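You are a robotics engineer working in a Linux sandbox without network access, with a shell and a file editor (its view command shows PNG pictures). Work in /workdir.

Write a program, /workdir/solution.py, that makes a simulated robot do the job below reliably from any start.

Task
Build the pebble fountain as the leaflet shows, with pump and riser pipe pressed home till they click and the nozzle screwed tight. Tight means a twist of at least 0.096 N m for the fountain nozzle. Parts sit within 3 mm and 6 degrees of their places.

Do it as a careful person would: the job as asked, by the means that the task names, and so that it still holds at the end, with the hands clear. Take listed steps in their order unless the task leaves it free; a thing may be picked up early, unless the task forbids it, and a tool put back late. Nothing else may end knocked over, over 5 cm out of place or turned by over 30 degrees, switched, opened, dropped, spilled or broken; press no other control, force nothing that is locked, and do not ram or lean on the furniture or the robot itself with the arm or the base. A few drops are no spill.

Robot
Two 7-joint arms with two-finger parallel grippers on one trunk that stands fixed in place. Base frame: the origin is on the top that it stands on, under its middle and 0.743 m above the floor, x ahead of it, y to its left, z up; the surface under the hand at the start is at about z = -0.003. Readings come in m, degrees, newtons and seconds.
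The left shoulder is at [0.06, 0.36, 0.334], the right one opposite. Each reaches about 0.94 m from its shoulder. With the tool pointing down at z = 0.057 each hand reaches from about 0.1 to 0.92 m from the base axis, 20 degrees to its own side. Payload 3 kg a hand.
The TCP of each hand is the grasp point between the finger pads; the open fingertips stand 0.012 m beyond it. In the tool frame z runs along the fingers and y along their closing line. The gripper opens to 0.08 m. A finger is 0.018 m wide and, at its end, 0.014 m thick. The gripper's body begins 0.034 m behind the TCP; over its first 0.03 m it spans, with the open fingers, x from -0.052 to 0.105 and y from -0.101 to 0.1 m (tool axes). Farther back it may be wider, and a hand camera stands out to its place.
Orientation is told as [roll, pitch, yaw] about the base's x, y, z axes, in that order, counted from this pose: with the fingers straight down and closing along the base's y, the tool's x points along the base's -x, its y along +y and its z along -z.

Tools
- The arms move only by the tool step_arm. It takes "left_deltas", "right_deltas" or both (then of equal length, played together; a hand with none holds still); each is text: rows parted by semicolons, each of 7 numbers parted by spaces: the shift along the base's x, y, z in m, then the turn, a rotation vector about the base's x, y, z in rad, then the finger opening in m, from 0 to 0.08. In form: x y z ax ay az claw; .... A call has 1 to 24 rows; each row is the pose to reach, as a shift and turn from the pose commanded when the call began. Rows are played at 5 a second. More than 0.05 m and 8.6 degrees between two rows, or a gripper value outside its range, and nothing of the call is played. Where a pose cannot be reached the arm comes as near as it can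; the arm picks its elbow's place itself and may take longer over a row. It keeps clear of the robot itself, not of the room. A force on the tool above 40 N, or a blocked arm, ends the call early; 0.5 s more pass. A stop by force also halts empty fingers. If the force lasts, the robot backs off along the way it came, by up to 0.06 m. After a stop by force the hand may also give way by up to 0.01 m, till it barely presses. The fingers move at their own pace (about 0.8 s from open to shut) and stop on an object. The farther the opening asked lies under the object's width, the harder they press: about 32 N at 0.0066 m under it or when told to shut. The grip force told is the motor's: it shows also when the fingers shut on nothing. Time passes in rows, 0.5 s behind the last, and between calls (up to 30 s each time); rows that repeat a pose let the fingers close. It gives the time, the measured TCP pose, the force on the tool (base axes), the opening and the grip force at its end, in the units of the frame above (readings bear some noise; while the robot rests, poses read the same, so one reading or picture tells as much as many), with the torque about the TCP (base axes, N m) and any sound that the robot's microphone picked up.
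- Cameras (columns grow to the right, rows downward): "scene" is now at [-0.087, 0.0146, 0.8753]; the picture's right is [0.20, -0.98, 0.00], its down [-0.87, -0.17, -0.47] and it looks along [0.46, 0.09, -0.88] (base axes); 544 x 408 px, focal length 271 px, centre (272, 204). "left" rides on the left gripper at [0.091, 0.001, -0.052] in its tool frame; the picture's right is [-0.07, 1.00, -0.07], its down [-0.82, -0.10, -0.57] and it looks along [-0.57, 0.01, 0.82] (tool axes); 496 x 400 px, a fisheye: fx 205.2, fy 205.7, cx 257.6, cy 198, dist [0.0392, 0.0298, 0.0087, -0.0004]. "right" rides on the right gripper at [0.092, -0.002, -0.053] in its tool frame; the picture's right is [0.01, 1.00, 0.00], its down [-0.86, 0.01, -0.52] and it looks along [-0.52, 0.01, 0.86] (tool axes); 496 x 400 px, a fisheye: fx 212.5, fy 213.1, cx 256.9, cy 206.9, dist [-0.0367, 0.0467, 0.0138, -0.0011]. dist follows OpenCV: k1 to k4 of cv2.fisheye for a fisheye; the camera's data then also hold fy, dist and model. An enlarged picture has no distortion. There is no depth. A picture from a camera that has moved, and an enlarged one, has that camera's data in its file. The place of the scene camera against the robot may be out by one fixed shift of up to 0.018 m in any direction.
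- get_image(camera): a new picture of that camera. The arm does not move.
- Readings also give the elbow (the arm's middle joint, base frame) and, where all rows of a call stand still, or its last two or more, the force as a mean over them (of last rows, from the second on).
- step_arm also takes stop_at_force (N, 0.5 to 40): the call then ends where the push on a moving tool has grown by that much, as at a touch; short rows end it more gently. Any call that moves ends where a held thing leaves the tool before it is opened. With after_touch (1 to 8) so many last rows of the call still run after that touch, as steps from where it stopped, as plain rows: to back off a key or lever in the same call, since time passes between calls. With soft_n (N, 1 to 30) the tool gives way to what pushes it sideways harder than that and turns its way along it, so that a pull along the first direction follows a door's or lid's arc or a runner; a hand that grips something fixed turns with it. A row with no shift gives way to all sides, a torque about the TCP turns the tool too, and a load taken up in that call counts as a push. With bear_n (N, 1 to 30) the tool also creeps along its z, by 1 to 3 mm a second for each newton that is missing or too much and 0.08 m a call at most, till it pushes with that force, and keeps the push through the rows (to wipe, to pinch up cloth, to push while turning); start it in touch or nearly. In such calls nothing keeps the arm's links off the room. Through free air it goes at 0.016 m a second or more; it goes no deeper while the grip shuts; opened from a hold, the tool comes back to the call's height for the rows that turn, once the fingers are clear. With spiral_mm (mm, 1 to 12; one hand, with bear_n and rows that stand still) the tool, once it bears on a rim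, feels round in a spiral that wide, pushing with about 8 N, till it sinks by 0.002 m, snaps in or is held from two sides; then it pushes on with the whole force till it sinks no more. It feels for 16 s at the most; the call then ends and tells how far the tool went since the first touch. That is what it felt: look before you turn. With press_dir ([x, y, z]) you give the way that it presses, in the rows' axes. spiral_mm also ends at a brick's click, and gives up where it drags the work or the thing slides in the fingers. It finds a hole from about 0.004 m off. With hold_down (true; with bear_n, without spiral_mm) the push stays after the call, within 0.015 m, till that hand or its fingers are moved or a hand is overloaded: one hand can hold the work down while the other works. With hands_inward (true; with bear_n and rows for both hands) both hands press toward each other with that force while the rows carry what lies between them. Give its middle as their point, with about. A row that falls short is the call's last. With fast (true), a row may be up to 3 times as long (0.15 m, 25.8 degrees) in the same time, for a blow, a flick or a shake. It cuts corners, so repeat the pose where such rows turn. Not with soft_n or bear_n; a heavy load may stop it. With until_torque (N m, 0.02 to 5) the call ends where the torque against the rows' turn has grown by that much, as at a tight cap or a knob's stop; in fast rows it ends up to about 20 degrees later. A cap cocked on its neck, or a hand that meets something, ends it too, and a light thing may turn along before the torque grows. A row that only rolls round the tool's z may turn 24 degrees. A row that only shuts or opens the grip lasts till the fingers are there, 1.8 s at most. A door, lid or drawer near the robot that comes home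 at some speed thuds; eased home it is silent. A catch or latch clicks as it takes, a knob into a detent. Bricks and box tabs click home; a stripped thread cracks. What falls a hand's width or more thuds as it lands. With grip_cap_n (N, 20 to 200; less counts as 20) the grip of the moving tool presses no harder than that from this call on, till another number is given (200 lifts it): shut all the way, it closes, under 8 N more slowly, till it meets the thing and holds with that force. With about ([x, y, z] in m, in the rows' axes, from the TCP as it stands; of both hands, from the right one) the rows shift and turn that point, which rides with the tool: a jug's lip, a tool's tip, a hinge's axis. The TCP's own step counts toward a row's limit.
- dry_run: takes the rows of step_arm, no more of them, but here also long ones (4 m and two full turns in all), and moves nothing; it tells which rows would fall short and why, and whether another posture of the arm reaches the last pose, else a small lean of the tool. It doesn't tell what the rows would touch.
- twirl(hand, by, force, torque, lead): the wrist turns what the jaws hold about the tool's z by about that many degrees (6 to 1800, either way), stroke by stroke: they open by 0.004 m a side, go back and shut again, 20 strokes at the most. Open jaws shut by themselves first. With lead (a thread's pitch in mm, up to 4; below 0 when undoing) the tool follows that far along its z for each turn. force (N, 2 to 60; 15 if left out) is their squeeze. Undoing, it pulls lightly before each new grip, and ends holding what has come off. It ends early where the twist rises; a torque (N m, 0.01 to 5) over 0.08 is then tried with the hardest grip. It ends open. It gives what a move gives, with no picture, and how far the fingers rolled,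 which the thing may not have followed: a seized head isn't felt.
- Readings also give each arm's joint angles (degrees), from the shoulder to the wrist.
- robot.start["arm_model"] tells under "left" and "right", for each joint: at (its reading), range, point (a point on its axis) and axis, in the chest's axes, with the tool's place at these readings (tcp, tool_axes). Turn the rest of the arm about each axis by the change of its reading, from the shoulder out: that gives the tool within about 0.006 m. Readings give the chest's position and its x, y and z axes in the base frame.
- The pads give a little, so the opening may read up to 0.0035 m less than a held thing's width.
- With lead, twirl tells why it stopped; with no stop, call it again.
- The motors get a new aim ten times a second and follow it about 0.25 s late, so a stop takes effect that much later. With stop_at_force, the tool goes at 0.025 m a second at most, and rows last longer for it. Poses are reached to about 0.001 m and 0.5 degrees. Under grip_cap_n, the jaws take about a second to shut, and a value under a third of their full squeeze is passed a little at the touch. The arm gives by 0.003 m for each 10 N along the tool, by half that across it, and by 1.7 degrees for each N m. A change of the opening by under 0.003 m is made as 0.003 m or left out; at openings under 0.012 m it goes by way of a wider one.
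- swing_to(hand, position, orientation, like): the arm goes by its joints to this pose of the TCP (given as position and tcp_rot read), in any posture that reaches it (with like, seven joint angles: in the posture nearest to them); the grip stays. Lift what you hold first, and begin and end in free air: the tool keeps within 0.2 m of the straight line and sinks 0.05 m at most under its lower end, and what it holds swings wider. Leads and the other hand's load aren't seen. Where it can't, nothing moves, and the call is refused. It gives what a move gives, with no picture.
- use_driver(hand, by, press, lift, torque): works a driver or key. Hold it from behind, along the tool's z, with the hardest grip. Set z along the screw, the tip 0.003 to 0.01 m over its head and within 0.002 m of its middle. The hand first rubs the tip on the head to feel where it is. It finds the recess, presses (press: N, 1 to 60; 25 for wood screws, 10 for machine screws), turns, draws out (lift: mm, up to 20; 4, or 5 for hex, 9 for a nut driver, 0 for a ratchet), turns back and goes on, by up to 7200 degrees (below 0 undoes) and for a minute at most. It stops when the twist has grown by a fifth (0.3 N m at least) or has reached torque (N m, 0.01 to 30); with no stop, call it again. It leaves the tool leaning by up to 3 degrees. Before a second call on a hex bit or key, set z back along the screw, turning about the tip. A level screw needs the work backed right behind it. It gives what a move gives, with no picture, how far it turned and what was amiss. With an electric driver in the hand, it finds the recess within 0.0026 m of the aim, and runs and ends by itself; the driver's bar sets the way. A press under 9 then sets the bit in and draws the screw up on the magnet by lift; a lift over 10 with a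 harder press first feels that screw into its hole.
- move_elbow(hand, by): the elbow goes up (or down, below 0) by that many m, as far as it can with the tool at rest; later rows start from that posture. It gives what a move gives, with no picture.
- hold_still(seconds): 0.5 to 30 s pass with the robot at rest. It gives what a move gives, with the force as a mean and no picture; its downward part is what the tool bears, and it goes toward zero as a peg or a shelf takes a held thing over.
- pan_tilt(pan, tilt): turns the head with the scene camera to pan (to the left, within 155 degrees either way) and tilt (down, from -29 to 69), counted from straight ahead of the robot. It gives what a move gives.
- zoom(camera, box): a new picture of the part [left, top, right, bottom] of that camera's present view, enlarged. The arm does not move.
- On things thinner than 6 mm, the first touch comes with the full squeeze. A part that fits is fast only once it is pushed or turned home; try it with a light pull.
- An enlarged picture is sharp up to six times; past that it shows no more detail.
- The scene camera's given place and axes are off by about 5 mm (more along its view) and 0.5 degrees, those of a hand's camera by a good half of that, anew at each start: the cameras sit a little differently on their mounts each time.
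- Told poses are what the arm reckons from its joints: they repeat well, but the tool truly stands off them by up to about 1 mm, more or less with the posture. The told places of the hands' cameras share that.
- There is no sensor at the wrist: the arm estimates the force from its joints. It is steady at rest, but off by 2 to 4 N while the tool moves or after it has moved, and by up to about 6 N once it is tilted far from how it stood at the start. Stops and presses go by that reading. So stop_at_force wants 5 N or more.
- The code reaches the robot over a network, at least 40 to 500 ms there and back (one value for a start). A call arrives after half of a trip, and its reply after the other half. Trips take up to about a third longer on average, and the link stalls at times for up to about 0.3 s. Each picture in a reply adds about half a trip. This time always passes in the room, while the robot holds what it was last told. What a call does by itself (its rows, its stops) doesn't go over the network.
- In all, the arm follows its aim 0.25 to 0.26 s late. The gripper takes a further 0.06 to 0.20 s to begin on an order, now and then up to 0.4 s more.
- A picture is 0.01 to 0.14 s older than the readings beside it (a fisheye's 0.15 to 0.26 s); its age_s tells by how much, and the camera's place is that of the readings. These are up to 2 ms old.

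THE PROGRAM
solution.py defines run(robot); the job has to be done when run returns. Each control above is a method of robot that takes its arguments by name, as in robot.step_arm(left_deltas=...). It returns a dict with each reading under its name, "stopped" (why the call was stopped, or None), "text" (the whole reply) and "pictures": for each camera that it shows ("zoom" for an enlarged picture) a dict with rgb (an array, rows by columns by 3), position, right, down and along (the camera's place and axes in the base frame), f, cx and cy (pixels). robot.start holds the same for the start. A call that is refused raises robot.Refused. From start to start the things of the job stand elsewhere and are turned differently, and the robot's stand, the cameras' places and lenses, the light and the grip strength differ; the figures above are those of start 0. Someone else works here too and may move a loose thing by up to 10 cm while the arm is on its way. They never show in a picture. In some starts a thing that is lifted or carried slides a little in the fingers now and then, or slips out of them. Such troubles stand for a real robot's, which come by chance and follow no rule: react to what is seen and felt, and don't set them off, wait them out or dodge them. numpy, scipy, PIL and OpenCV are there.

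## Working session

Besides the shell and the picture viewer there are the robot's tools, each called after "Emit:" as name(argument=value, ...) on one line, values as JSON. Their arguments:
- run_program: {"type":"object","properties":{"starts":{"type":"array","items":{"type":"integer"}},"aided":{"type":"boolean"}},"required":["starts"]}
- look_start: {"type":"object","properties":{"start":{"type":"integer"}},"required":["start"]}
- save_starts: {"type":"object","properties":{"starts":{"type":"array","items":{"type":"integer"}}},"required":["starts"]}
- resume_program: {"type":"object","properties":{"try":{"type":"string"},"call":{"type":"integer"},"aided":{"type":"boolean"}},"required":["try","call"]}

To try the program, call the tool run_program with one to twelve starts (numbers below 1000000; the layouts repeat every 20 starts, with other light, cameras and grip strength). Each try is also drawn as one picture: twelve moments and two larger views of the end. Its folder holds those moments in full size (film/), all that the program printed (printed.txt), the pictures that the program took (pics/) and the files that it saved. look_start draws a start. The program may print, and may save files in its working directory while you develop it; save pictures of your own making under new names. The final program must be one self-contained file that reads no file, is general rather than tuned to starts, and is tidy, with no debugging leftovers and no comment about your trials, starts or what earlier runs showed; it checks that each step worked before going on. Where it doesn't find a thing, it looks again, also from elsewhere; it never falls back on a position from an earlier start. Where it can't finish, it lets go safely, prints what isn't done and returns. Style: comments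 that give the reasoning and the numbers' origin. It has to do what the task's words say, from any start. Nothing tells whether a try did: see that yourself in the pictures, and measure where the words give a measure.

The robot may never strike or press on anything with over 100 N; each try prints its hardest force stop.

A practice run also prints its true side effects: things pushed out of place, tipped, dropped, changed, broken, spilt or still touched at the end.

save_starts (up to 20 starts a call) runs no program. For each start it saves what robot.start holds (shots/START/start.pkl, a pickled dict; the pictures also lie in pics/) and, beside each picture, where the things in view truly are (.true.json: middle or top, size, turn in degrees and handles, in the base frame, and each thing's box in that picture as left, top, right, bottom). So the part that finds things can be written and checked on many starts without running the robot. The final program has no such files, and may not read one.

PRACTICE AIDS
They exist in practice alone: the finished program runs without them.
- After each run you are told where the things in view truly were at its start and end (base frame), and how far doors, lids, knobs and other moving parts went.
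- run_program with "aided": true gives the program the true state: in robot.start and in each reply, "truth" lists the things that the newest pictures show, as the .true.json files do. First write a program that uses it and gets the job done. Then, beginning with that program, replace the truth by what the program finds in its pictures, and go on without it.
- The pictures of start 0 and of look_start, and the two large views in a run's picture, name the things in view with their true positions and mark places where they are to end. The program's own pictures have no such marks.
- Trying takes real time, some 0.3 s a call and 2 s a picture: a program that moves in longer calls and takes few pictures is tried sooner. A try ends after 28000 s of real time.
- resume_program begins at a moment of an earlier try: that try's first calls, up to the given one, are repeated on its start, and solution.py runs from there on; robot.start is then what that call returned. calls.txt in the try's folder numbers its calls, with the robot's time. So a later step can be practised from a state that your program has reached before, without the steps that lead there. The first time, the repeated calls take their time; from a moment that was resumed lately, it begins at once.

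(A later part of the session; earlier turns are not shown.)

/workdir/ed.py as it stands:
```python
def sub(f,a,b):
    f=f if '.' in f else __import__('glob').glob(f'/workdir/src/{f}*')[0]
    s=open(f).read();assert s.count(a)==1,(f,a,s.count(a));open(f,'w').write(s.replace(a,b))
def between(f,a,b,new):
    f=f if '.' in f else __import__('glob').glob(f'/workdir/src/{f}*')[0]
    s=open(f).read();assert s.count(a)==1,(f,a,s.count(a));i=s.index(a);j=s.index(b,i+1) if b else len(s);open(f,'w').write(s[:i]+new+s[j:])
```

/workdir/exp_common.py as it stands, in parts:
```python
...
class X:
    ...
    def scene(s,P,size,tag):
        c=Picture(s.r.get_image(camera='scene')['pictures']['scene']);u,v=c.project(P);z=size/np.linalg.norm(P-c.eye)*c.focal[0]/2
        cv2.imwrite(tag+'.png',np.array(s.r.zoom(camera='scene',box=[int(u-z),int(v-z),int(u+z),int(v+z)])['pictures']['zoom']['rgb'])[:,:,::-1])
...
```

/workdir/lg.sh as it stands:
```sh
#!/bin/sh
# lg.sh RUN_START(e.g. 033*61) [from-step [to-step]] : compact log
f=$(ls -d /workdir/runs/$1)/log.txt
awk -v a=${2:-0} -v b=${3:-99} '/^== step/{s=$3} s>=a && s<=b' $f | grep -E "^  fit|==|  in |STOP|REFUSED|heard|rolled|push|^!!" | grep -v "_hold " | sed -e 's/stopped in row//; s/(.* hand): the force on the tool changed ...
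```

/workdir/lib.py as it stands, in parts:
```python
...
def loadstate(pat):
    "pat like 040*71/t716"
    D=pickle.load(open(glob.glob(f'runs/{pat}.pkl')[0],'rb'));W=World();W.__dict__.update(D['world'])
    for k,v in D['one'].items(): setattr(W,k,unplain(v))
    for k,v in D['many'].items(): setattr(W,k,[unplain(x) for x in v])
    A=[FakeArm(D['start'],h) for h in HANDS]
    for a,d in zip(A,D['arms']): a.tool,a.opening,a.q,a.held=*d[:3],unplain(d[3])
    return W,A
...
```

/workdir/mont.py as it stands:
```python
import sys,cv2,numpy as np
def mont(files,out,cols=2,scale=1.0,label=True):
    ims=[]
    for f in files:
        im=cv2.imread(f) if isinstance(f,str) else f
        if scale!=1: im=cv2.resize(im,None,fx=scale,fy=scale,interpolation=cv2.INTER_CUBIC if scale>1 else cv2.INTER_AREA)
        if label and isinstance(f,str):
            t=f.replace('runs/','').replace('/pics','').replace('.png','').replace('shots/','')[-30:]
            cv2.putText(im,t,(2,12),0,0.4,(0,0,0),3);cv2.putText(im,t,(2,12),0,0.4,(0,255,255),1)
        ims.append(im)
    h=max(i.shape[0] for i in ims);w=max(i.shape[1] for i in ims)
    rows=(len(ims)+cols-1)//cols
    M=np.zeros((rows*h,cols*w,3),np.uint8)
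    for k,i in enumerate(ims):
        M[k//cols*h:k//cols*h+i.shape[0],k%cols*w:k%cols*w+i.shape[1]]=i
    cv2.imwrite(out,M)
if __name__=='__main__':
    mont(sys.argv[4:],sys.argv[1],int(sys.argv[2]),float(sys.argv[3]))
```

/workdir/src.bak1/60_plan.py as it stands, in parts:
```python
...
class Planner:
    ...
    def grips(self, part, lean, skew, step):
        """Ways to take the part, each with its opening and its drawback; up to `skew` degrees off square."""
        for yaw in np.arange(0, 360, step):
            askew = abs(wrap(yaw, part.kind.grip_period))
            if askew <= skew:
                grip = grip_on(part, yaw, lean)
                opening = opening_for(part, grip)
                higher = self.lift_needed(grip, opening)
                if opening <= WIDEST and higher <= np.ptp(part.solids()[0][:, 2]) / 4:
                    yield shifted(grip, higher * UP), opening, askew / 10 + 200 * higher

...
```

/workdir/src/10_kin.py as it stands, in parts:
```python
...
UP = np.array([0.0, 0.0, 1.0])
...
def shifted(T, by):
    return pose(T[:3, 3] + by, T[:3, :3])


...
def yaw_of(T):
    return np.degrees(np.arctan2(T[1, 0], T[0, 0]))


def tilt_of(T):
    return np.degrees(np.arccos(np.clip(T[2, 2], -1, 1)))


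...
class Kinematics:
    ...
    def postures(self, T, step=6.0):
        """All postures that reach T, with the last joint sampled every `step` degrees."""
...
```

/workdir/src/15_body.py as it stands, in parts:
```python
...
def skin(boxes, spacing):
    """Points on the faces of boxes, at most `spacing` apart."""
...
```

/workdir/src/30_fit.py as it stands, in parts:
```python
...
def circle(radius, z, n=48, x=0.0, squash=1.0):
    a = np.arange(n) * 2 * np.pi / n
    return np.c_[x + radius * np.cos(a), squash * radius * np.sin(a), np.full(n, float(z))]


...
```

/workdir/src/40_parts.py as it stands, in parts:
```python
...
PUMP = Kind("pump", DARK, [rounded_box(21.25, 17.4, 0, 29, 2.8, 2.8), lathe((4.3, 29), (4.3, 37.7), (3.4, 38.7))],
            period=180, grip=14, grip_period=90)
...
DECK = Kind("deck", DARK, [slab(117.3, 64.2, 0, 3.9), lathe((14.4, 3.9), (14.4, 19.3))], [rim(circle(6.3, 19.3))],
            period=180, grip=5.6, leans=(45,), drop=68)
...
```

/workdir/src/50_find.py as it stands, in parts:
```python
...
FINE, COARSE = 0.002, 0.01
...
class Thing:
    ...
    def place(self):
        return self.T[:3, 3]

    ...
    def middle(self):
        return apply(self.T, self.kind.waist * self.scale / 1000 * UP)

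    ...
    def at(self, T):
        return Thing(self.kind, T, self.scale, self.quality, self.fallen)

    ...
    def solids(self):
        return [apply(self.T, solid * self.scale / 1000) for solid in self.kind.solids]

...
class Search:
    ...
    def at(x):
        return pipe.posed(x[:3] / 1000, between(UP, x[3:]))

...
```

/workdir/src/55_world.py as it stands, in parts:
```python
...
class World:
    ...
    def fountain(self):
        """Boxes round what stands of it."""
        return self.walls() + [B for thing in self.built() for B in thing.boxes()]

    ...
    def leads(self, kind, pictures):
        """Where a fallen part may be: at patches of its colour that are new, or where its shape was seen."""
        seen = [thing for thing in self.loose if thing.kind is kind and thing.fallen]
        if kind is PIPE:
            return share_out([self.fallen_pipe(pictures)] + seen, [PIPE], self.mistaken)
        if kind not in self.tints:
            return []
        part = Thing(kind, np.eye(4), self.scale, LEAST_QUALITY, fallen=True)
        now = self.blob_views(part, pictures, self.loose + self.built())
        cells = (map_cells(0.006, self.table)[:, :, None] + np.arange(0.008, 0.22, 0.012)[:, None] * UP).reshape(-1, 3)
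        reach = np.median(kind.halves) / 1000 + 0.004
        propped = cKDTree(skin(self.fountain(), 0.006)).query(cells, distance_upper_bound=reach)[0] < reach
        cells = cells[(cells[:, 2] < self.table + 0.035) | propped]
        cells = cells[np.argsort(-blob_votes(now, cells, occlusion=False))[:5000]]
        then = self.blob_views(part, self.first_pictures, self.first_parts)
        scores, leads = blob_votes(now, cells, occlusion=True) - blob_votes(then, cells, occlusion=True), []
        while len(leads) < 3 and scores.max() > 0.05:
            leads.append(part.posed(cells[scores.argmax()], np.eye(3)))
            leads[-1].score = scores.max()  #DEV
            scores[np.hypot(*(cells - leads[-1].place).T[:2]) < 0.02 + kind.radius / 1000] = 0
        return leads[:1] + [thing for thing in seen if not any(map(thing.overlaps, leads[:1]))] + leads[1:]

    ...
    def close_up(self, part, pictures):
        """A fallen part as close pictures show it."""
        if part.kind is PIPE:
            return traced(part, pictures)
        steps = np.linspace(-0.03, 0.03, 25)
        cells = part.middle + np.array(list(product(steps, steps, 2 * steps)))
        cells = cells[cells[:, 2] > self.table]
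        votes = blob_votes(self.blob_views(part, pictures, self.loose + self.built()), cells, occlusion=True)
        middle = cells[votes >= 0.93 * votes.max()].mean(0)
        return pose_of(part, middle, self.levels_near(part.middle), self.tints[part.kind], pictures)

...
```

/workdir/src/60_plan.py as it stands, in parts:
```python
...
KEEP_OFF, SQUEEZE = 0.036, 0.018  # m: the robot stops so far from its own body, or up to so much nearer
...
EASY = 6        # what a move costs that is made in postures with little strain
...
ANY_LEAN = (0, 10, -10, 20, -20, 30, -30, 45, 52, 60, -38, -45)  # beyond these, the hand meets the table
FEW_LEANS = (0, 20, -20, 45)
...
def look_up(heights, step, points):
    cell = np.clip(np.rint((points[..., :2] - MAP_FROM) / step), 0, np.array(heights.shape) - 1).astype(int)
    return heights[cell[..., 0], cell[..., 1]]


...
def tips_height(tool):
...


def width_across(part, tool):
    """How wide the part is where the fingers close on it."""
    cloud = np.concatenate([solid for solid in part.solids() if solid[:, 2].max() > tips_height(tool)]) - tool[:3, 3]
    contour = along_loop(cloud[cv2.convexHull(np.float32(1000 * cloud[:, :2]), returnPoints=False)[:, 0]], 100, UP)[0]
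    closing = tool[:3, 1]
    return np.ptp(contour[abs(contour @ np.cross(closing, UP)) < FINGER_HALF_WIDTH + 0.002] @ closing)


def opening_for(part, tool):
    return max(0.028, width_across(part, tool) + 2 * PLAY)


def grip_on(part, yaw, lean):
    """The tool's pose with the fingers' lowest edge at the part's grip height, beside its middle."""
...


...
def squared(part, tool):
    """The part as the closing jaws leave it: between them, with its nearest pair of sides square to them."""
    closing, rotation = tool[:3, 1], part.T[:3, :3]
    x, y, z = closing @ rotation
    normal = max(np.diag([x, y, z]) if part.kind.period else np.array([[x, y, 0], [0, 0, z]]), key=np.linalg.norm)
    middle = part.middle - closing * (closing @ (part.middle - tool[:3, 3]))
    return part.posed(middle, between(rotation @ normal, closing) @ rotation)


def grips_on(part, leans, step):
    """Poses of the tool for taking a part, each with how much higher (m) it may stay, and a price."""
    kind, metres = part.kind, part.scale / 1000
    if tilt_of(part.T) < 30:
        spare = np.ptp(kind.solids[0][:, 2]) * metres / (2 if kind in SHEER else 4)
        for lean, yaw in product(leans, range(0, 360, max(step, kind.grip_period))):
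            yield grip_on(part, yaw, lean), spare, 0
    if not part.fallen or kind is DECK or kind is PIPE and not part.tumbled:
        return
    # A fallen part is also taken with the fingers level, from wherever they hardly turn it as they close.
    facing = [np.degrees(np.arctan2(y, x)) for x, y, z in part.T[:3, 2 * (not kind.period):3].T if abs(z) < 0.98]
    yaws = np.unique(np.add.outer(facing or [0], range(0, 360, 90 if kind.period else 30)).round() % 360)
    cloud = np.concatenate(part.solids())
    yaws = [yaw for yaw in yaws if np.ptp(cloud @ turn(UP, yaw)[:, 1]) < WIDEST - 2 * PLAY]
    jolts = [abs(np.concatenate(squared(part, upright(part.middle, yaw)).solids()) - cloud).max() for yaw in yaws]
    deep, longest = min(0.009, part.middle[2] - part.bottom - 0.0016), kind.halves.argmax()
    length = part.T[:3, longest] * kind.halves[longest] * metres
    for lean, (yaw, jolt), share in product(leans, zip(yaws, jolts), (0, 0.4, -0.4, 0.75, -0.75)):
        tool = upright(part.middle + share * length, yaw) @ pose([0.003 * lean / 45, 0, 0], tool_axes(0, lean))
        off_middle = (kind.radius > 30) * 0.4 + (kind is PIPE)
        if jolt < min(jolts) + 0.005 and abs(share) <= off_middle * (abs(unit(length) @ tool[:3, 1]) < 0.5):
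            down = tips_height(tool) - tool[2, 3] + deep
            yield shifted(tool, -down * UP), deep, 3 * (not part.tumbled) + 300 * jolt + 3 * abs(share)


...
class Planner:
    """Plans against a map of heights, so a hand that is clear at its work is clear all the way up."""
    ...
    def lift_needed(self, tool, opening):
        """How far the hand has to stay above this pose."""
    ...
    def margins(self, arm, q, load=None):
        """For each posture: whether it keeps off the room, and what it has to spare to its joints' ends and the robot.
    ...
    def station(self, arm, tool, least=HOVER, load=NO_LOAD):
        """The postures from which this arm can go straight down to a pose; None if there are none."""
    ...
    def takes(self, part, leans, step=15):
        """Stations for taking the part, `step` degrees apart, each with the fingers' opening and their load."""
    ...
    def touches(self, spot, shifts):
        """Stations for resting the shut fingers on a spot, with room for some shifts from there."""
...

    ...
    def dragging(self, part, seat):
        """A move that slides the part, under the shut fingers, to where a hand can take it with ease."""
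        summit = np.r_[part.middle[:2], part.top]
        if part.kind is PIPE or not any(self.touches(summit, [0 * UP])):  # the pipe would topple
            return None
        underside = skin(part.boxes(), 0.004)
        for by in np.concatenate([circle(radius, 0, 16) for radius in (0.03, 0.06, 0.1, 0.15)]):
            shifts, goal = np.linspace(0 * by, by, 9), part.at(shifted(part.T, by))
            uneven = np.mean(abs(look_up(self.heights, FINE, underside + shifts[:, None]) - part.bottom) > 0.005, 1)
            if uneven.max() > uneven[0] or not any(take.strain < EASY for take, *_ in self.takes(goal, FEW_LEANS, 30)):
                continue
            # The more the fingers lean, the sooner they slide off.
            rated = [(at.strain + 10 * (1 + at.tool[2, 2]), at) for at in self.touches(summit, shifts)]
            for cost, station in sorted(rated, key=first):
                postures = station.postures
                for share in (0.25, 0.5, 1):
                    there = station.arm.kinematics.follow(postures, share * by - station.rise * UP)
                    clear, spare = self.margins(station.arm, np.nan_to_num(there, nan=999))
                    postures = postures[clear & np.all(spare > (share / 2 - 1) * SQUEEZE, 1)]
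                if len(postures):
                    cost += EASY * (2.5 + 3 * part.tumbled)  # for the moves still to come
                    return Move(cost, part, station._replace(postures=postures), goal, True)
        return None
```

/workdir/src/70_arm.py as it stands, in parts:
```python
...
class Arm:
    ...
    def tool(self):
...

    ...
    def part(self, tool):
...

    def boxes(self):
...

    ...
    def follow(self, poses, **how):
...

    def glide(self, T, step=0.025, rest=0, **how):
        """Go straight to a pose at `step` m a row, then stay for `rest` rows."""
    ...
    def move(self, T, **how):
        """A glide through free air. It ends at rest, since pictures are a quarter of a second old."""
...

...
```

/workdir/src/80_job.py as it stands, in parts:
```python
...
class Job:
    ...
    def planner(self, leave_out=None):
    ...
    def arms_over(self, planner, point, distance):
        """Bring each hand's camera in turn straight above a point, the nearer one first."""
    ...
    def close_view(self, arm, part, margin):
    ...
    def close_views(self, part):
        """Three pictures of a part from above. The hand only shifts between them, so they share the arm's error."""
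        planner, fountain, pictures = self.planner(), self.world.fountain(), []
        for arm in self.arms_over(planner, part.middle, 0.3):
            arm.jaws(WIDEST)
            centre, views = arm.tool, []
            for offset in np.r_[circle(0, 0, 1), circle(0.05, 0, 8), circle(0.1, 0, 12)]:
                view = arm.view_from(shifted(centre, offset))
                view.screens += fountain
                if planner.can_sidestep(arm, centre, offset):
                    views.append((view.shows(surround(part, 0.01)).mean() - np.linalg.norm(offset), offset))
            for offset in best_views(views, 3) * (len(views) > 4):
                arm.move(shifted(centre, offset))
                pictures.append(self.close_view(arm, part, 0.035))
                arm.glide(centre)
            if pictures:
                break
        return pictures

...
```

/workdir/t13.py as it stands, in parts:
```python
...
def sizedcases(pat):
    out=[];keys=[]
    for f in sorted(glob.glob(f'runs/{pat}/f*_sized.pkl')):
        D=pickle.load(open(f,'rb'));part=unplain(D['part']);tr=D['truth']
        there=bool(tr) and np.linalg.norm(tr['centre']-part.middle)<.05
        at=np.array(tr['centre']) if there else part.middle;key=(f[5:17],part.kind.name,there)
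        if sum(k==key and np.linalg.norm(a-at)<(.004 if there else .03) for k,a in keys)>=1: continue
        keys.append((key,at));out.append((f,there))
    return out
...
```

```bash
cd /workdir && for s in 172 174 175 176 177; do d=runs/060_start$s; echo "== $s: $(ls $d | grep -v '^f0' | tr '\n' ' ')"; grep "== step\|!!\|in lead\|in sized\|in plan\|in settle" $d/log.txt | cut -c1-150; tail -1 $d/log.txt | cut -c1-150; done
```

```text
== 172: log.txt pics printed.txt s124.pkl s156.pkl s247.pkl s88.pkl solution.py t173.pkl t247.pkl 
== step 0 pump call 88 cpu 36 loose 17
== step 1 pipe call 124 cpu 37 loose 16
== step 2 deck call 156 cpu 39 loose 15
!! dev drop deck at [0.29 0.24 0.28]
  in lead 0.26 0.15 [ -78.   -260.     19.33]
  in sized deck q 0.07 col 0.05 tilt 85 [ -59. -145.   74.] None
  in lead 0.00 0.30 [265.23 310.42   1.3 ]
  in sized deck q 0.58 col 0.25 tilt 18 [266. 314.  43.] None
== step 2 deck call 247 cpu 101 loose 15
  in plan none deck
!! no deck can be reached
  in lead 0.26 0.15 [ -78.   -260.     19.33]
294 542 swing_to<travel<visit<look_at<arms_over r [-129.6 -188.4  512.7] F [0.4, -2.3, 0.7] w 0.08 0.1  
== 174: log.txt pics printed.txt s141.pkl s92.pkl solution.py t111.pkl t141.pkl 
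== step 0 pump call 92 cpu 40 loose 17
  in plan 18.3 drag right lean 25 [ 0.13  0.23 -0.  ] [ 0.11  0.2  -0.  ] 4s
  in plan 17.0 drag right lean 25 [ 0.13  0.23 -0.  ] [ 0.11  0.2  -0.  ] 4s
  in plan 17.2 stage right lean 20 [ 0.11  0.2  -0.  ] [ 0.21 -0.09 -0.  ] 2s
!! the pump is no longer where it was
== step 0 pump call 141 cpu 81 loose 17
  in plan none pump
!! no pump can be reached
  in lead 0.38 0.15 [ 60.   214.     4.38]
!! the right hand fell short: out of reach
  in lead 0.39 0.15 [ 60.   214.     4.38]
!! the right hand fell short: out of reach
  in lead 0.39 0.15 [ 60.   214.     4.38]
  in lead 0.39 0.15 [ 60.   214.     4.38]
== 175: log.txt pics printed.txt s142.pkl s172.pkl s243.pkl s80.pkl solution.py t189.pkl t243.pkl 
== step 0 pump call 80 cpu 43 loose 17
  in plan 16.7 stage right lean 10 [ 0.24 -0.44 -0.01] [ 0.33 -0.01 -0.01] 2s
  in plan 15.5 stage right lean 10 [ 0.24 -0.44 -0.01] [ 0.33 -0.01 -0.01] 2s
== step 1 pipe call 142 cpu 49 loose 16
== step 2 deck call 172 cpu 51 loose 15
!! dev drop deck at [ 0.33 -0.04  0.27]
  in lead 0.36 0.15 [372.    -8.     2.76]
  in sized deck q 0.64 col 0.55 tilt 5 [318. -26.   8.] None
== step 2 deck call 243 cpu 108 loose 15
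  in plan none deck
!! no deck can be reached
  in lead 0.41 0.15 [372.    -8.     2.76]
303 492 move<close_views<size_up l [ 414.  -162.   204.4] F [-1.4, 2.7, -1.8] w 0.08 0.1  
== 176: log.txt pics printed.txt s119.pkl s152.pkl s87.pkl solution.py t178.pkl 
== step 0 pump call 87 cpu 41 loose 17
== step 1 pipe call 119 cpu 43 loose 16
== step 2 deck call 152 cpu 46 loose 15
!! dev drop deck at [0.29 0.03 0.29]
  in lead 0.31 0.15 [360.    22.    31.02]
  in sized deck q 0.02 col 0.02 tilt 25 [488. -35.  -7.] None
  in lead 0.00 0.24 [259.32 122.76   1.  ]
  in sized deck q 0.32 col 0.32 tilt 84 [287. 105. -21.] None
  in lead 0.24 0.15 [ -84.   -254.     31.02]
  in sized deck q 0.07 col 0.10 tilt 101 [  28. -275.  -25.] None
  in lead 0.22 0.15 [204.    46.   103.02]
290 659 swing_to<travel<visit<look_at<arms_over<close_views l [-448.3  169.4  646.3] F [0.2, 0.4, 1.2] w 0.0799 0.0  
== 177: log.txt pics printed.txt s121.pkl s153.pkl s236.pkl s295.pkl s89.pkl solution.py t170.pkl t236.pkl 
== step 0 pump call 89 cpu 37 loose 17
== step 1 pipe call 121 cpu 38 loose 16
== step 2 deck call 153 cpu 41 loose 15
!! dev drop deck at [0.41 0.32 0.28]
  in lead 0.32 0.15 [390.   262.    54.07]
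  in sized deck q 0.11 col 0.16 tilt 0 [298. 271.  -8.] None
  in lead 0.12 0.15 [426.   412.     6.07]
  in sized deck q 0.22 col 0.24 tilt 173 [444. 430.  -1.] None
  in lead 0.11 0.15 [126.   310.     6.07]
== step 2 deck call 236 cpu 98 loose 15
  in plan none deck
!! no deck can be reached
  in lead 0.38 0.15 [408.   274.    30.07]
  in sized deck q 0.80 col 0.61 tilt 16 [402. 320.  38.] None
== step 2 deck call 295 cpu 154 loose 15
  in plan none deck
  in plan 23.3 stage left lean 20 [ 0.3   0.27 -0.  ] [ 0.5  -0.04 -0.  ] 2s
  in plan 23.3 stage left lean 20 [ 0.3   0.27 -0.  ] [ 0.5  -0.04 -0.  ] 2s
  in plan 23.6 stage left lean 20 [ 0.3   0.27 -0.  ] [ 0.5  -0.04 -0.  ] 4s
334 532 jaws<take<take<fetch<make_room<fetch l [499.4 -42.7  14.7] F [-0.3, 0.5, -0.5] w 0.0209 40.3  
```

```bash
cd /workdir && cat runs/0[3-6]*/log.txt | grep "slipped out" | sort | uniq -c | sort -rn; echo; grep -c "== step 4 deck" runs/0[3-5]*/log.txt | grep -vc ":0"; W=150 ./lg.sh '060*174' 92 112 | head -40; cat v.sh; cat t15.py
```

```text
     11 !! the deck slipped out of the fingers
      7 !! the pipe slipped out of the fingers
      5 !! the ring slipped out of the fingers
      5 !! the grey pebble slipped out of the fingers
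      5 !! the filter slipped out of the fingers
      4 !! the pump slipped out of the fingers
      4 !! the black pebble slipped out of the fingers
      3 !! the white pebble slipped out of the fingers
      3 !! the red pebble slipped out of the fingers
      1 !! the yellow pebble slipped out of the fingers
      1 !! the cup slipped out of the fingers

57
#!/bin/sh
# v.sh RUN cols start/fit ... : montage of overlays
r=$1;c=$2;shift;shift;fs=""
for a in "$@"; do fs="$fs $(ls runs/${r}_start${a%/*}/f*_${a#*/}_*.jpg | head -1)"; done
./py -c "
from mont import mont;import sys
mont(sys.argv[1:],'tmp/a.png',$c,1,False)" $fs
exec(open('lib.py').read())
ims=[]
for a in sys.argv[1:]:
    st,name=a.split(':');W,A=loadstate(st);k=[v for n,v in KINDS.items() if n.startswith(name)][0]
    part=max((t for t in W.loose if t.kind is k),key=lambda t:(t.fallen,t.quality));seat=W.seated(next(s for s in STEPS[W.done:] if s[0] is k))
    pl=Planner(W,A,part);G=list(grips_on(part,ANY_LEAN,15));n=0
    for g,sp,pr in G:
        o=opening_for(part,g);n+=o<=WIDEST and pl.lift_needed(g,o)<=sp
    print(a,'tilt %.0f'%tilt_of(part.T),part.middle,'grips',len(G),'free',n,'takes',len(list(pl.takes(part,ANY_LEAN))),moves(W,A,seat,[part]))
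    h=cv2.applyColorMap(np.uint8(255*np.clip((pl.heights-W.table)/.35,0,1)**.5),cv2.COLORMAP_TURBO)
    for p in np.concatenate(part.solids()): c=np.rint((p[:2]-MAP_FROM)/FINE).astype(int);h[c[0],c[1]]=255
    c=(part.middle[:2]-MAP_FROM)/FINE;ims.append(cv2.resize(cv2.getRectSubPix(h,(200,200),(c[1],c[0]))[::-1,::-1],(330,330)))
mont(ims,'tmp/a.png',len(ims))
```

```bash
cd /workdir && for f in runs/0[3-6]*/log.txt; do grep -B1 "the deck slipped" $f | grep -v "^!!\|^--" | sed "s|^|${f:5:12} |" | cut -c1-130; done; echo; sed -n '/== step 0 pump call 92/,/no longer/p' runs/060_start174/log.txt | cut -c1-150 | tail -22
```

```text
033_start61/ 447 709 glide<move<visit<insert l [378.2 142.9 287.2] F [0.0, 0.1, -1.1] w 0.0  
039_start69/ 268 422 withdraw<travel<visit l [327.8 358.7  75.9] F [-0.1, 0.2, -0.1] w 0.0 STOP stopped in row 1 (left hand): the 
040_start76/ 226 364 move<rise<take r [224.3 175.4  61.7] F [-1.2, -1.0, -3.5] w 0.0 STOP stopped in row 6 (right hand): the held 
046_start100 224 373 move<rise<take l [298.3 472.9  58. ] F [-2.1, -0.7, -1.5] w 0.0 STOP stopped in row 6 (left hand): the held t
046_start104 380 758 withdraw<travel<visit r [212.7 337.3 120.8] F [1.9, 0.0, 0.0] w 0.0 STOP stopped in row 4 (right hand): the h
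046_start104 518 1064 withdraw<travel<visit r [218.8 319.2 128.8] F [0.3, 0.2, 0.7] w 0.0 STOP stopped in row 4 (right hand): the 
050_start121 214 342 swing_to<travel<visit<insert l [209.9 478.7 175.9] F [-0.5, -1.1, 1.5] w 0.0 STOP stopped (left hand): the he
050_start124 360 597 withdraw<travel<visit r [211.1 337.8 122.8] F [-3.2, -0.8, 1.9] w 0.0 STOP stopped in row 4 (right hand): the
050_start124 403 672 withdraw<travel<visit r [220.1 323.4 131.2] F [-1.3, -0.3, 1.3] w 0.0 STOP stopped in row 4 (right hand): the
050_start125 270 424 swing_to<travel<visit<insert l [260.8 391.4 120.2] F [2.0, 1.5, -0.9] w 0.0 STOP stopped (left hand): the hel
050_start125 311 494 swing_to<travel<visit<insert l [263.9 374.  111.6] F [1.1, 1.9, -0.7] w 0.0 STOP stopped (left hand): the hel

== step 0 pump call 92 cpu 40 loose 17
  in plan 18.3 drag right lean 25 [ 0.13  0.23 -0.  ] [ 0.11  0.2  -0.  ] 4s
93 133 swing_to<travel<park<visit<fetch l [358.3 568.5 482.3] F [0.3, -0.1, 0.1] w 0.0801 0.1  
94 135 swing_to<travel<visit<fetch r [ 543.4 -169.1  274.5] F [-0.5, -1.2, 0.8] w 0.0801 0.0  
95 137 swing_to<travel<visit<fetch r [126.1 228.4 139.4] F [0.5, -0.6, 2.8] w 0.0801 0.0  
96 138 move<visit<fetch r [127.5 228.1 139. ] F [-1.4, -0.2, 3.4] w 0.0801 0.2  
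98 140 move<fetch r [126.6 227.9 138.9] F [-1.1, -0.3, 2.8] w 0.0801 0.0  
  fit 00_009_examine pump sup 0.91/0.63 mv [-0.2  0.2 -0.7 -0.4] at [128.7 226.1  -4.3] 160.9 sc 0.985
  in plan 17.0 drag right lean 25 [ 0.13  0.23 -0.  ] [ 0.11  0.2  -0.  ] 4s
101 146 jaws<drag<fetch r [126.8 228.  138.9] F [-1.2, -0.1, 1.5] w 0.0 22.4  
102 147 move<feel_down<drag r [126.7 228.  138.9] F [-1.3, 0.5, 1.7] w 0.0 23.0  
103 151 feel_down<drag<fetch r [126.6 228.6  65.2] F [-1.9, 0.3, 1.7] w 0.0 23.3  
104 152 feel_down<drag<fetch r [126.2 228.2  58.5] F [-0.6, 0.1, 4.3] w 0.0 22.5  
105 154 feel_down<drag<fetch r [126.8 227.9  45.5] F [-1.6, 0.4, 3.5] w 0.0 23.1  
106 155 drag<fetch r [126.8 227.9  43.5] F [-0.7, -0.6, 2.8] w 0.0 22.6  
107 158 drag<fetch r [105.3 206.5  41.2] F [3.0, 1.0, 0.9] w 0.0 22.3  
108 160 move<rise<drag r [105.6 206.5  81.1] F [-1.1, -0.5, 1.5] w 0.0 22.8  
  in plan 17.2 stage right lean 20 [ 0.11  0.2  -0.  ] [ 0.21 -0.09 -0.  ] 2s
109 166 swing_to<travel<visit<fetch r [106.8 203.4 114.4] F [-0.1, -0.4, -0.5] w 0.0 23.2  
110 167 move<visit<fetch r [107.3 203.4 114.5] F [-0.5, -0.5, 0.3] w 0.0799 0.1  
!! the pump is no longer where it was
```

```bash
cd /workdir && ls runs/060_start174/pics/*scene.png | tail -8 | xargs -n1 basename | tr '\n' ' '; cat src/15_body.py; timeout 300 ./py t15.py '060*174/s141:pump'; ./py -c "
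from mont import mont;import cv2,glob
f=sorted(glob.glob('runs/060_start174/pics/*scene.png'))[3]
a=cv2.imread(f);b=cv2.imread('tmp/a.png')
cv2.imwrite('tmp/a.png',cv2.hconcat([cv2.resize(a[150:408,60:360],(384,330)),b[:330]]))"
```

```text
000_scene.png 007_scene.png 077_scene.png 136_scene.png 166_scene.png 234_scene.png 299_scene.png 

# ---------------------------------------------------------------- the robot's body

def box(x, y, z, pitch=0.0):
    """A box from its spans in mm, pitched about its middle: the map from the cube [-1, 1]^3 to metres."""
    spans = np.array([x, y, z]) / 1000
    return pose(spans.mean(1), turn([0, 1, 0], pitch) * np.ptp(spans, axis=1) / 2)


def skin(boxes, spacing):
    """Points on the faces of boxes, at most `spacing` apart."""
    found = []
    for B in boxes:
        counts = np.ceil(2 * np.linalg.norm(B[:3, :3], axis=0) / spacing).astype(int) + 1
        grid = np.stack(np.meshgrid(*(np.linspace(-1, 1, n) for n in counts)), -1).reshape(-1, 3)
        found.append(apply(B, grid[abs(grid).max(1) == 1]))
    return np.concatenate(found)


# The gripper in its tool frame: the data sheet's figures, refined on pictures of the hand.
PALM = [box((-22, 22), (-102, 102), (-50, -34)),
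        box((-32, 32), (-104, 104), (-105, -50)),
        box((-45, 45), (-95, 95), (-145, -105)),        # wrist
        box((-53, -27), (-21, 21), (-81, -42)),         # housing opposite the camera
        box((22, 80), (-6, 6), (-91, -77), -24),        # camera stalk
        box((75, 100), (-14, 14), (-80, -45), -42)]     # camera
SIGHT = pose(rotation=turn([0, 1, 0], -58))  # the tool's frame, turned so that z runs from the camera to the pads
FINGER_TIP, FINGER_HALF_WIDTH, WIDEST = 0.012, 0.009, 0.08


def fingers(opening):
    inner = 500 * opening
    return [B for side in (1, -1) for B in (
        box((-9, 9), (side * inner, side * (inner + 14)), (-6, 12)),
        box((-10.5, 10.5), (side * (inner + 5), side * (inner + 27)), (-40, -6)))]


def balls(centres, radius):
    """Spheres as rows of x, y, z and radius; `centres` lists arrays of equal shape."""
    centres = np.stack(centres, -2)
    return np.concatenate([centres, np.full(centres.shape[:-1] + (1,), radius)], -1)


HAND_BALLS = np.r_[balls([np.array([0, y, -0.07]) for y in np.linspace(-0.075, 0.075, 5)], 0.042),
                   balls([np.array([0, y, -0.125]) for y in (-0.05, 0, 0.05)], 0.048),
                   balls([np.array([x, 0, -0.065]) for x in (-0.035, 0.055, 0.087)], 0.033),
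                   balls([np.array([0, y, -0.008]) for y in (-0.045, 0.045)], 0.028)]
# The post that carries the head: its foot, the plate on it and the pole, which leans back.
POST_BALLS = np.r_[balls([np.array([0, 0, z]) for z in (0.01, 0.04)], 0.052),
                   balls([np.array([x, 0, 0.09]) for x in (-0.06, -0.015, 0.03)], 0.034),
                   balls(list(np.linspace([0, 0, 0.12], [-0.17, 0, 0.85], 20)), 0.03),
                   balls([np.array([-0.12, 0, 0.88])], 0.1)]
# Circles (x, y, radius) round the flat plates on which the arms and the post stand.
ROBOT_FEET = ((0.02, 0.36, 0.22), (0.02, -0.36, 0.22), (-0.02, 0, 0.13))
FOOT_PLATES = [skin([box((-102, 160), (y - 99, y + 99), (-8, 0))], 1) for y in (360, -360)]
# The robot halts its hands 1.5 mm inside this circle (x, |y|, radius) round each arm's stand.
STAND_BERTH = (0.06, 0.36, 0.1065)
STAND_OVERHANG = 0.03  # m: from this height up, a stand is solid to 15 mm inside that circle
HAND_OUTLINE = skin(PALM + fingers(0) + fingers(WIDEST), 0.03)


def berth(points):
    """How far some points keep outside those circles."""
    x, y, radius = STAND_BERTH
    return np.hypot(points[..., 0] - x, abs(points[..., 1]) - y).min(-1) - radius


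def stand_balls(shoulder):
    """The part of an arm that never moves, from the table up to the shoulder."""
    return np.r_[shoulder[:2], 0, 0] + np.array([
        [-0.005, 0, 0.03, 0.075], [-0.07, 0, 0.03, 0.085], [0.006, 0, 0.09, 0.063], [0, 0, 0.145, 0.066],
        [0, 0, 0.21, 0.06], [0, 0, 0.27, 0.073]])


def arm_balls(kinematics, q):
    """For postures q: the tool poses, and spheres round the upper arm and the forearm."""
    T, points, axes = kinematics.forward(q)
    p, a = np.swapaxes(points, 0, 1), np.swapaxes(axes, 0, 1)
    back = a[4] * np.sign(np.sum(a[4] * (p[3] - p[4]), 1, keepdims=True))
    upper = [balls([p[1] + s * a[1] for s in (-0.06, 0.06)], 0.068),
             balls([p[1] + s * (p[2] - p[1]) for s in (0.25, 0.45, 0.65, 0.85)], 0.067)]
    fore = [balls([p[3] + s * a[3] for s in (-0.05, 0.05)] + [p[4] + s * back for s in (0.2, 0.26, 0.32)], 0.062),
            balls([p[4] + s * back + t * a[5] for s in (0, 0.07, 0.14) for t in (-0.075, 0.075)], 0.05),
            balls([p[4]] + [p[6] - s * T[:, :3, 2] for s in (0.02, 0.07, 0.12)], 0.052)]
    return T, np.concatenate(upper, 1), np.concatenate(fore, 1)


def hand_balls(tools, load, grow=0.0):
    """Spheres round the hand and its load, for each of several tool poses."""
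    spheres = np.tile(np.r_[HAND_BALLS, load] + [0, 0, 0, grow], (len(tools), 1, 1))
    spheres[..., :3] = carried(tools, spheres[..., :3])
    return spheres


def carried(tools, points):
    """Tool-frame points under each of several tool poses."""
    return points @ transposed(tools[:, :3, :3]) + tools[:, None, :3, 3]


def gap(these, those):
    """The least distance between two sets of spheres, for each posture."""
    a, b = these[..., :3], those[..., :3]
    squared = np.sum(a * a, -1)[..., :, None] + np.sum(b * b, -1)[..., None, :] - 2 * a @ transposed(b)
    return (np.sqrt(abs(squared)) - these[..., :, None, 3] - those[..., None, :, 3]).min((-1, -2))


def cubes(spheres):
    """Boxes that hide about as much as the spheres do."""
    return [pose(ball[:3], 0.85 * ball[3] * np.eye(3)) for ball in spheres]
060*174/s141:pump tilt 0 [0.06 0.21 0.01] grips 48 free 18 takes 0 None
```

View /workdir/tmp/a.png

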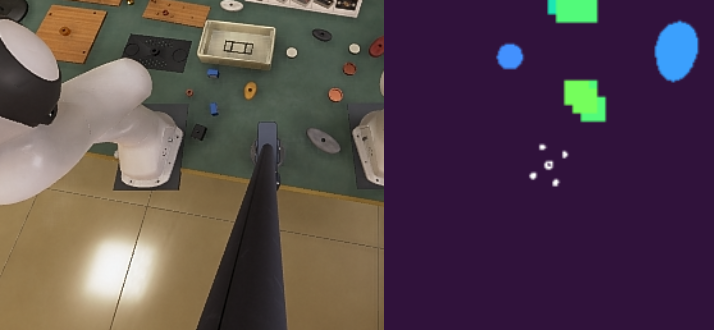

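```bash
cd /workdir && cat > tmp/x.py <<'E'
exec(open('lib.py').read())
W,A=loadstate('060*174/s141');part=[t for t in W.loose if t.kind is PUMP][0];print(part.place,yaw_of(part.T),part.quality)
pl=Planner(W,A,part)
names='slack l-nb h-nb h-st h-up f-st f-up l-post h-post berth'.split()
def diag(g,tag):
    for a in A:
        q=a.kinematics.postures(g)
        if len(q):
            c,sp=pl.margins(a,q);m=sp.min(1)-(~c);i=m.argmax()
            if m[i]>-.03: print(tag,a.hand,len(q),'%.3f'%m[i],names[sp[i].argmin()],bool(pl.station(a,g)))
for lean in ANY_LEAN:
  for yaw in range(0,360,90):
    g=grip_on(part,yaw,lean)
    if pl.lift_needed(g,opening_for(part,g))<.007: diag(g,'grip %d %d'%(lean,yaw))
T=list(pl.touches(np.r_[part.middle[:2],part.top],[0*UP]));print(len(T),[(s.arm.hand,round(s.strain,1)) for s in T][:10])
E
timeout 300 ./py tmp/x.py; sed -n '/^class Kinematics/,$p' src/10_kin.py
```

```text
[ 0.06  0.21 -0.  ] 161.71290495070693 0.6720513027228829
5 [('right', np.float64(14.9)), ('right', np.float64(10.1)), ('right', np.float64(4.1)), ('right', np.float64(8.7)), ('right', np.float64(11.9))]
class Kinematics:
    """One arm's model, from robot.start["arm_model"]. Joint angles are in degrees."""

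    def __init__(self, start, hand):
        model = start["arm_model"][hand]
        chest = np.array(start["chest position"])
        self.at = np.array(model["at"])
        self.low, self.high = np.array(model["range"]).T
        self.points = np.array(model["point"]) + chest
        self.axes = unit(model["axis"])
        axes = Rotation.from_matrix(np.array(model["tool_axes"]).T).as_matrix()
        self.tool = pose(np.array(model["tcp"]) + chest, axes)
        self.shoulder = self.points[1]

    def forward(self, q):
        """Tool poses, joint points and joint axes for postures q (n by 7)."""
        q = np.atleast_2d(q)
        R, p = np.tile(np.eye(3), (len(q), 1, 1)), np.zeros((len(q), 3))
        points, axes = [], []
        for point, axis, angle in zip(self.points, self.axes, (q - self.at).T):
            points.append(R @ point + p)
            axes.append(R @ axis)
            R = R @ turn(axis, angle)
            p = points[-1] - R @ point
        T = np.tile(np.eye(4), (len(q), 1, 1))
        T[:, :3, :3], T[:, :3, 3] = R, p
        return T @ self.tool, np.stack(points, 1), np.stack(axes, 1)

    def jacobian(self, q):
        T, points, axes = self.forward(q)
        linear = np.cross(axes, T[:, None, :3, 3] - points)
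        return T, transposed(np.concatenate([linear, axes], 2))

    def postures(self, T, step=6.0):
        """All postures that reach T, with the last joint sampled every `step` degrees."""
        a, shoulder, elbow, wrist = self.axes, self.shoulder, self.points[3], self.points[5]
        t7 = np.arange(self.low[6] + 3, self.high[6] - 3, step) - self.at[6]
        G = T @ inverse(self.tool)
        R = G[:3, :3] @ turn(a[6], -t7)
        reach = apply(G, self.points[6]) + R @ (wrist - self.points[6]) - shoulder
        # The distance from shoulder to wrist sets the elbow; it keeps the side it bends to.
        upper, fore = shoulder - elbow, wrist - elbow
        cos = (upper @ upper + fore @ fore - np.sum(reach**2, 1))
        cos /= 2 * np.linalg.norm(upper) * np.linalg.norm(fore)
        bend = angle_about(a[3], upper, fore)
        t4 = np.sign(bend) * np.degrees(np.arccos(np.where(abs(cos) <= 1, cos, np.nan))) - bend
        R4 = turn(a[3], t4)
        found = []
        for wrist_branch in (1, -1):
            t5, t6 = two_angles(a[4], a[5], rotate(transposed(R), -reach),
                                transposed(R4) @ upper - fore, wrist_branch)
            R3 = R @ transposed(R4 @ turn(a[4], t5) @ turn(a[5], t6))
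            for shoulder_branch in (1, -1):
                t1, t2 = two_angles(a[0], a[1], a[2], R3 @ a[2], shoulder_branch)
                rest = transposed(turn(a[0], t1) @ turn(a[1], t2)) @ R3
                t3 = angle_about(a[2], a[3], rest @ a[3])
                found.append(np.stack([t1, t2, t3, t4, t5, t6, t7], 1))
        middle = (self.low + self.high) / 2
        q = np.concatenate(found)
        q = middle + wrap(q[np.isfinite(q).all(1)] + self.at - middle)
        return q[self.slack(q) > 1]

    def slack(self, q):
        """Degrees left to the nearest joint end."""
        return np.minimum(q - self.low, self.high - q).min(-1)

    def strain(self, q, easy):
        """About 1 for easy postures; it grows near joint ends and where the tool loses a freedom."""
        weakest = np.linalg.svd(self.jacobian(q)[1], compute_uv=False)[:, -1]
        return np.sum(((q - easy) / 120) ** 2, 1) + 12 / self.slack(q) + 0.06 / weakest

    def follow(self, q, by):
        """The postures after a straight shift of the tool with least joint motion; NaN if out of reach."""
        q = np.atleast_2d(q).copy()
        begin = self.forward(q)[0]
        steps = int(np.linalg.norm(by) / 0.02) + 1
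        for k in range(1, steps + 3):
            T, J = self.jacobian(q)
            E = begin[:, :3, :3] @ transposed(T[:, :3, :3])
            twist = (E - transposed(E))[:, [2, 0, 1], [1, 2, 0]] / 2
            error = np.c_[begin[:, :3, 3] + np.multiply(by, min(k / steps, 1)) - T[:, :3, 3], twist]
            pull = np.linalg.solve(J @ transposed(J) + 1e-5 * np.eye(6), error[..., None])
            q += np.degrees((transposed(J) @ pull)[..., 0])
        q[np.linalg.norm(error, axis=1) > 0.002] = np.nan
        return q
```

```bash
cd /workdir && cat > tmp/x.py <<'E'
exec(open('lib.py').read())
W,A=loadstate('060*174/s141');part=[t for t in W.loose if t.kind is PUMP][0]
print([(t.kind.name,t.place[:2],round(t.quality,2)) for t in W.loose if np.linalg.norm(t.place-part.place)<.2])
self=Planner(W,A,part);summit = np.r_[part.middle[:2], part.top]
print([(round(yaw_of(s.tool)),round(180-tilt_of(s.tool))) for s in self.touches(summit,[0*UP])])
underside = skin(part.boxes(), 0.004)
for by in np.concatenate([circle(radius, 0, 16) for radius in (0.03, 0.06, 0.1, 0.15)]):
    if by[0]<-.001: continue
    shifts, goal = np.linspace(0 * by, by, 9), part.at(shifted(part.T, by))
    uneven = np.mean(abs(look_up(self.heights, FINE, underside + shifts[:, None]) - part.bottom) > 0.005, 1)
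    tk=min([t.strain for t,*_ in self.takes(goal,ANY_LEAN,30)],default=99);ok=[]
    for station in self.touches(summit,shifts):
        postures = station.postures
        for share in (0.25, 0.5, 1):
            there = station.arm.kinematics.follow(postures, share * by - station.rise * UP)
            clear, spare = self.margins(station.arm, np.nan_to_num(there, nan=999))
            postures = postures[clear & np.all(spare > (share / 2 - 1) * SQUEEZE, 1)]
        ok.append(len(postures))
    if tk<99 or any(ok): print(by[:2],uneven.max()>uneven[0],'%.1f'%tk,ok)
E
timeout 300 ./py tmp/x.py
```

```text
[('pump', array([0.06, 0.21]), np.float64(0.67)), ('ring', array([0.19, 0.26]), np.float64(0.44))]
[(-120, 25), (-105, 25), (-90, 25), (-75, 25), (-60, 25)]
[0.03 0.  ] False 99.0 [0, 8, 8, 7, 8]
[-0.   -0.03] False 99.0 [2, 6, 5, 4, 2]
[ 0.01 -0.03] False 99.0 [3, 6, 5, 6, 3]
[ 0.02 -0.02] False 99.0 [3, 7, 5, 7, 6]
[ 0.03 -0.01] False 99.0 [3, 8, 6, 7, 8]
[0.06 0.  ] True 99.0 [8, 7, 8]
[-0.   -0.06] False 6.2 [0, 0, 0, 4, 3]
[ 0.02 -0.06] False 99.0 [0, 0, 5, 6, 3]
[0.1 0. ] True 99.0 [8]
[-0.  -0.1] False 4.1 [0, 0, 0, 0, 0]
[ 0.04 -0.09] True 4.1 [0, 0, 5]
[ 0.07 -0.07] True 3.5 []
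[0.15 0.  ] True 3.5 []
[0.14 0.06] True 15.8 []
[-0.   -0.15] False 8.9 [0, 0, 0, 0, 0]
[ 0.06 -0.14] True 4.7 [0, 0, 0]
[ 0.11 -0.11] True 2.6 []
[ 0.14 -0.06] True 4.3 []
```

```bash
cd /workdir && for s in 172 175 176 177; do echo -n "$s: "; ls runs/060_start$s/*sized.pkl | sed 's/.*f02_//;s/_sized.pkl//' | tr '\n' ' '; echo; done; timeout 300 ./py t15.py '060*172/s247:deck' '060*175/s243:deck' '060*177/s295:deck'; cp tmp/a.png tmp/b.png; cat t14.py
```

```text
172: 021 022 
175: 023 
176: 022 023 024 
177: 021 022 023 
060*172/s247:deck tilt 18 [0.27 0.31 0.04] grips 288 free 0 takes 0 None
060*175/s243:deck tilt 5 [ 0.32 -0.03  0.01] grips 288 free 0 takes 0 None
060*177/s295:deck tilt 16 [0.4  0.32 0.04] grips 288 free 0 takes 0 None
exec(open('t13.py').read())
sel=sys.argv[2:]
for f,there in sizedcases(sys.argv[1]):
    tag=f[14:18]+f[22:25]
    if sel and not (tag in sel or sel==['T'] and there or sel==['F'] and not there): continue
    D,P,W,part=loadsized(f);tr=D['truth'];t=time.time()
    if part.kind is PIPE: continue
    try: s=W.close_up(part,P)
    except Exception as e: print(tag,repr(e)[:60]);continue
    F=s.fit;ok=there and np.linalg.norm(tr['centre']-s.middle)<.006 and min(abs(tilt_of(s.T)-x) for x in [tr['tilt']]+[180-tr['tilt']]*(s.kind in REVERSIBLE))<6
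    print(tag,part.kind.name[:5],'ok' if ok else 'BAD%d'%tr['tilt'] if there else '-','q%.2f s%.2f c%.2f seen%.1f col%.1f t%.0f'%(s.quality,F.support,F.closeness,F.seen,s.coloured,tilt_of(s.T)),'' if ok else (1000*s.middle).round().astype(int),'S%.2f'%np.mean([x.support for x in s.ways]),'%.0fs'%(time.time()-t),flush=True)
    cv2.imwrite('tmp/z%s.jpg'%tag.replace('/','_'),cv2.resize(drawon(P[-1],[s],label=False),(260,260),interpolation=cv2.INTER_AREA))
```

```bash
cd /workdir && ./v.sh 060 5 172/022 175/023 176/023 177/021 177/023; ./py -c "
import cv2
a=cv2.imread('tmp/a.png');b=cv2.imread('tmp/b.png');b=cv2.resize(b,None,fx=a.shape[1]/b.shape[1],fy=a.shape[1]/b.shape[1])
cv2.imwrite('tmp/a.png',cv2.vconcat([a,b]))"
```

```text
(no output)
```

View /workdir/tmp/a.png

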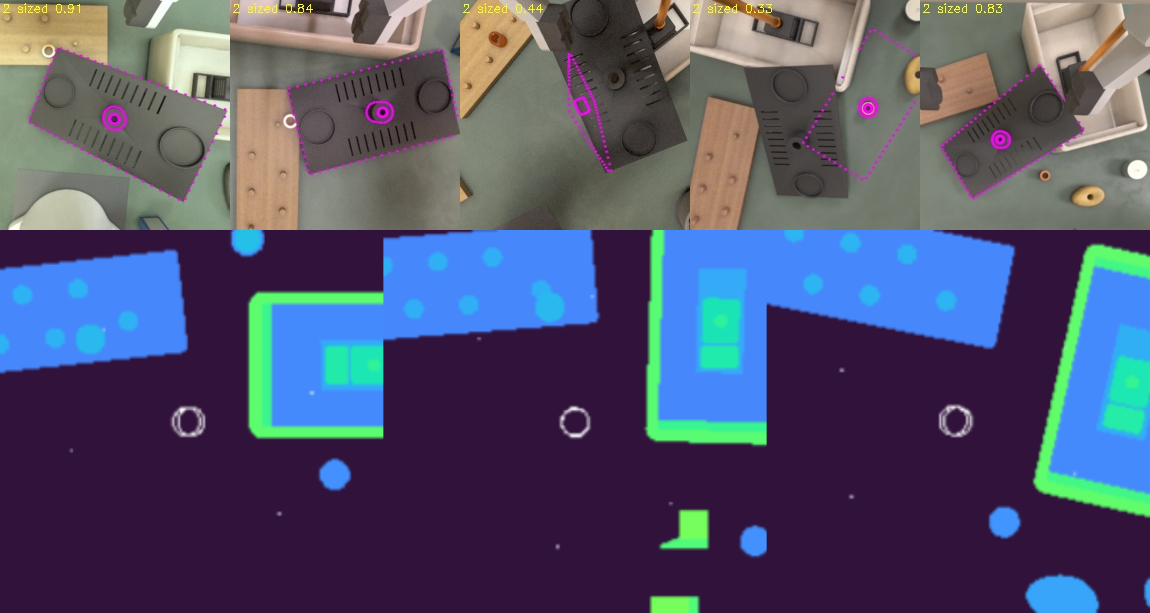

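```bash
cd /workdir && cat > tmp/e.py <<'E'
exec(open('ed.py').read())
sub('60','''    cloud = np.concatenate([solid for solid in part.solids() if solid[:, 2].max() > tips_height(tool)]) - tool[:3, 3]
''','''    solids = part.solids()[part.kind is DECK:]  # the deck is taken by its hub
    cloud = np.concatenate([solid for solid in solids if solid[:, 2].max() > tips_height(tool)]) - tool[:3, 3]
''')
sub('60','''    normal = max(np.diag([x, y, z]) if part.kind.period else np.array([[x, y, 0], [0, 0, z]]), key=np.linalg.norm)
''','''    sides = np.diag([x, y, z]) if part.kind.grip_period > 1 else np.array([[x, y, 0], [0, 0, z]])
''')
sub('60','between(rotation @ normal, closing)','between(rotation @ max(sides, key=np.linalg.norm), closing)')
sub('60','''    if tilt_of(part.T) < 30:
''','''    if tilt_of(part.T) < (75 if kind is DECK else 30):
''')
sub('60','''            yield grip_on(part, yaw, lean), spare, 0
''','''            grip = grip_on(part, yaw, lean)
            if abs(grip[2, 1]) < 0.5 and grip[2, 2] < -0.2:  # the hand comes straight down
                yield grip, spare, 6 * abs(grip[2, 1])
''')
sub('60','''        for by in np.concatenate([circle(radius, 0, 16) for radius in (0.03, 0.06, 0.1, 0.15)]):
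''','''        ways = np.concatenate([circle(radius, 0, 16) for radius in (0.03, 0.06, 0.1, 0.15)])
        for ease, by in product((EASY, 2 * EASY, 4 * EASY), ways):
''')
sub('60','take.strain < EASY for take, *_ in self.takes(goal, FEW_LEANS, 30)','take.strain < ease for take, *_ in self.takes(goal, FEW_LEANS, 30)')
sub('60','cost += EASY * (2.5 + 3 * part.tumbled)','cost += ease + EASY * (1.5 + 3 * part.tumbled)')
sub('55','''cells = cells[(cells[:, 2] < self.table + 0.035) | propped]''','''cells = cells[(cells[:, 2] < self.table + 0.035) & (cells[:, 0] > 0) | propped]''')
sub('55','''        steps = np.linspace(-0.03, 0.03, 25)
''','''        steps = np.linspace(-1, 1, 25) * max(0.03, 0.6 * part.kind.radius / 1000)
''')
sub('80','''        planner, fountain, pictures = self.planner(), self.world.fountain(), []
        for arm in self.arms_over(planner, part.middle, 0.3):''','''        planner, fountain, pictures = self.planner(), self.world.fountain(), []
        distance, margin = (0.4, 0.11) if part.kind is DECK else (0.3, 0.035)
        for arm in self.arms_over(planner, part.middle, distance):''')
sub('80','''                arm.move(shifted(centre, offset))
                pictures.append(self.close_view(arm, part, 0.035))''','''                arm.glide(shifted(centre, offset), rest=3)
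                pictures.append(self.close_view(arm, part, margin))''')
E
./py tmp/e.py; timeout 500 ./py t15.py '060*172/s247:deck' '060*175/s243:deck' '060*177/s295:deck' '060*174/s141:pump'; /usr/bin/time -f %MkB timeout 300 ./py t14.py '060*' 2>&1 | tail -12
```

```text
060*172/s247:deck tilt 18 [0.27 0.31 0.04] grips 288 free 266 takes 103 right right lean 9 cost 13 3s
060*175/s243:deck tilt 5 [ 0.32 -0.03  0.01] grips 288 free 124 takes 240 right left lean 5 cost 12 0s
060*177/s295:deck tilt 16 [0.4  0.32 0.04] grips 288 free 269 takes 358 right left lean 16 cost 13 3s
060*174/s141:pump tilt 0 [0.06 0.21 0.01] grips 48 free 18 takes 0 drag right lean 25 cost 31 5s
bash: line 919: /usr/bin/time: No such file or directory
```

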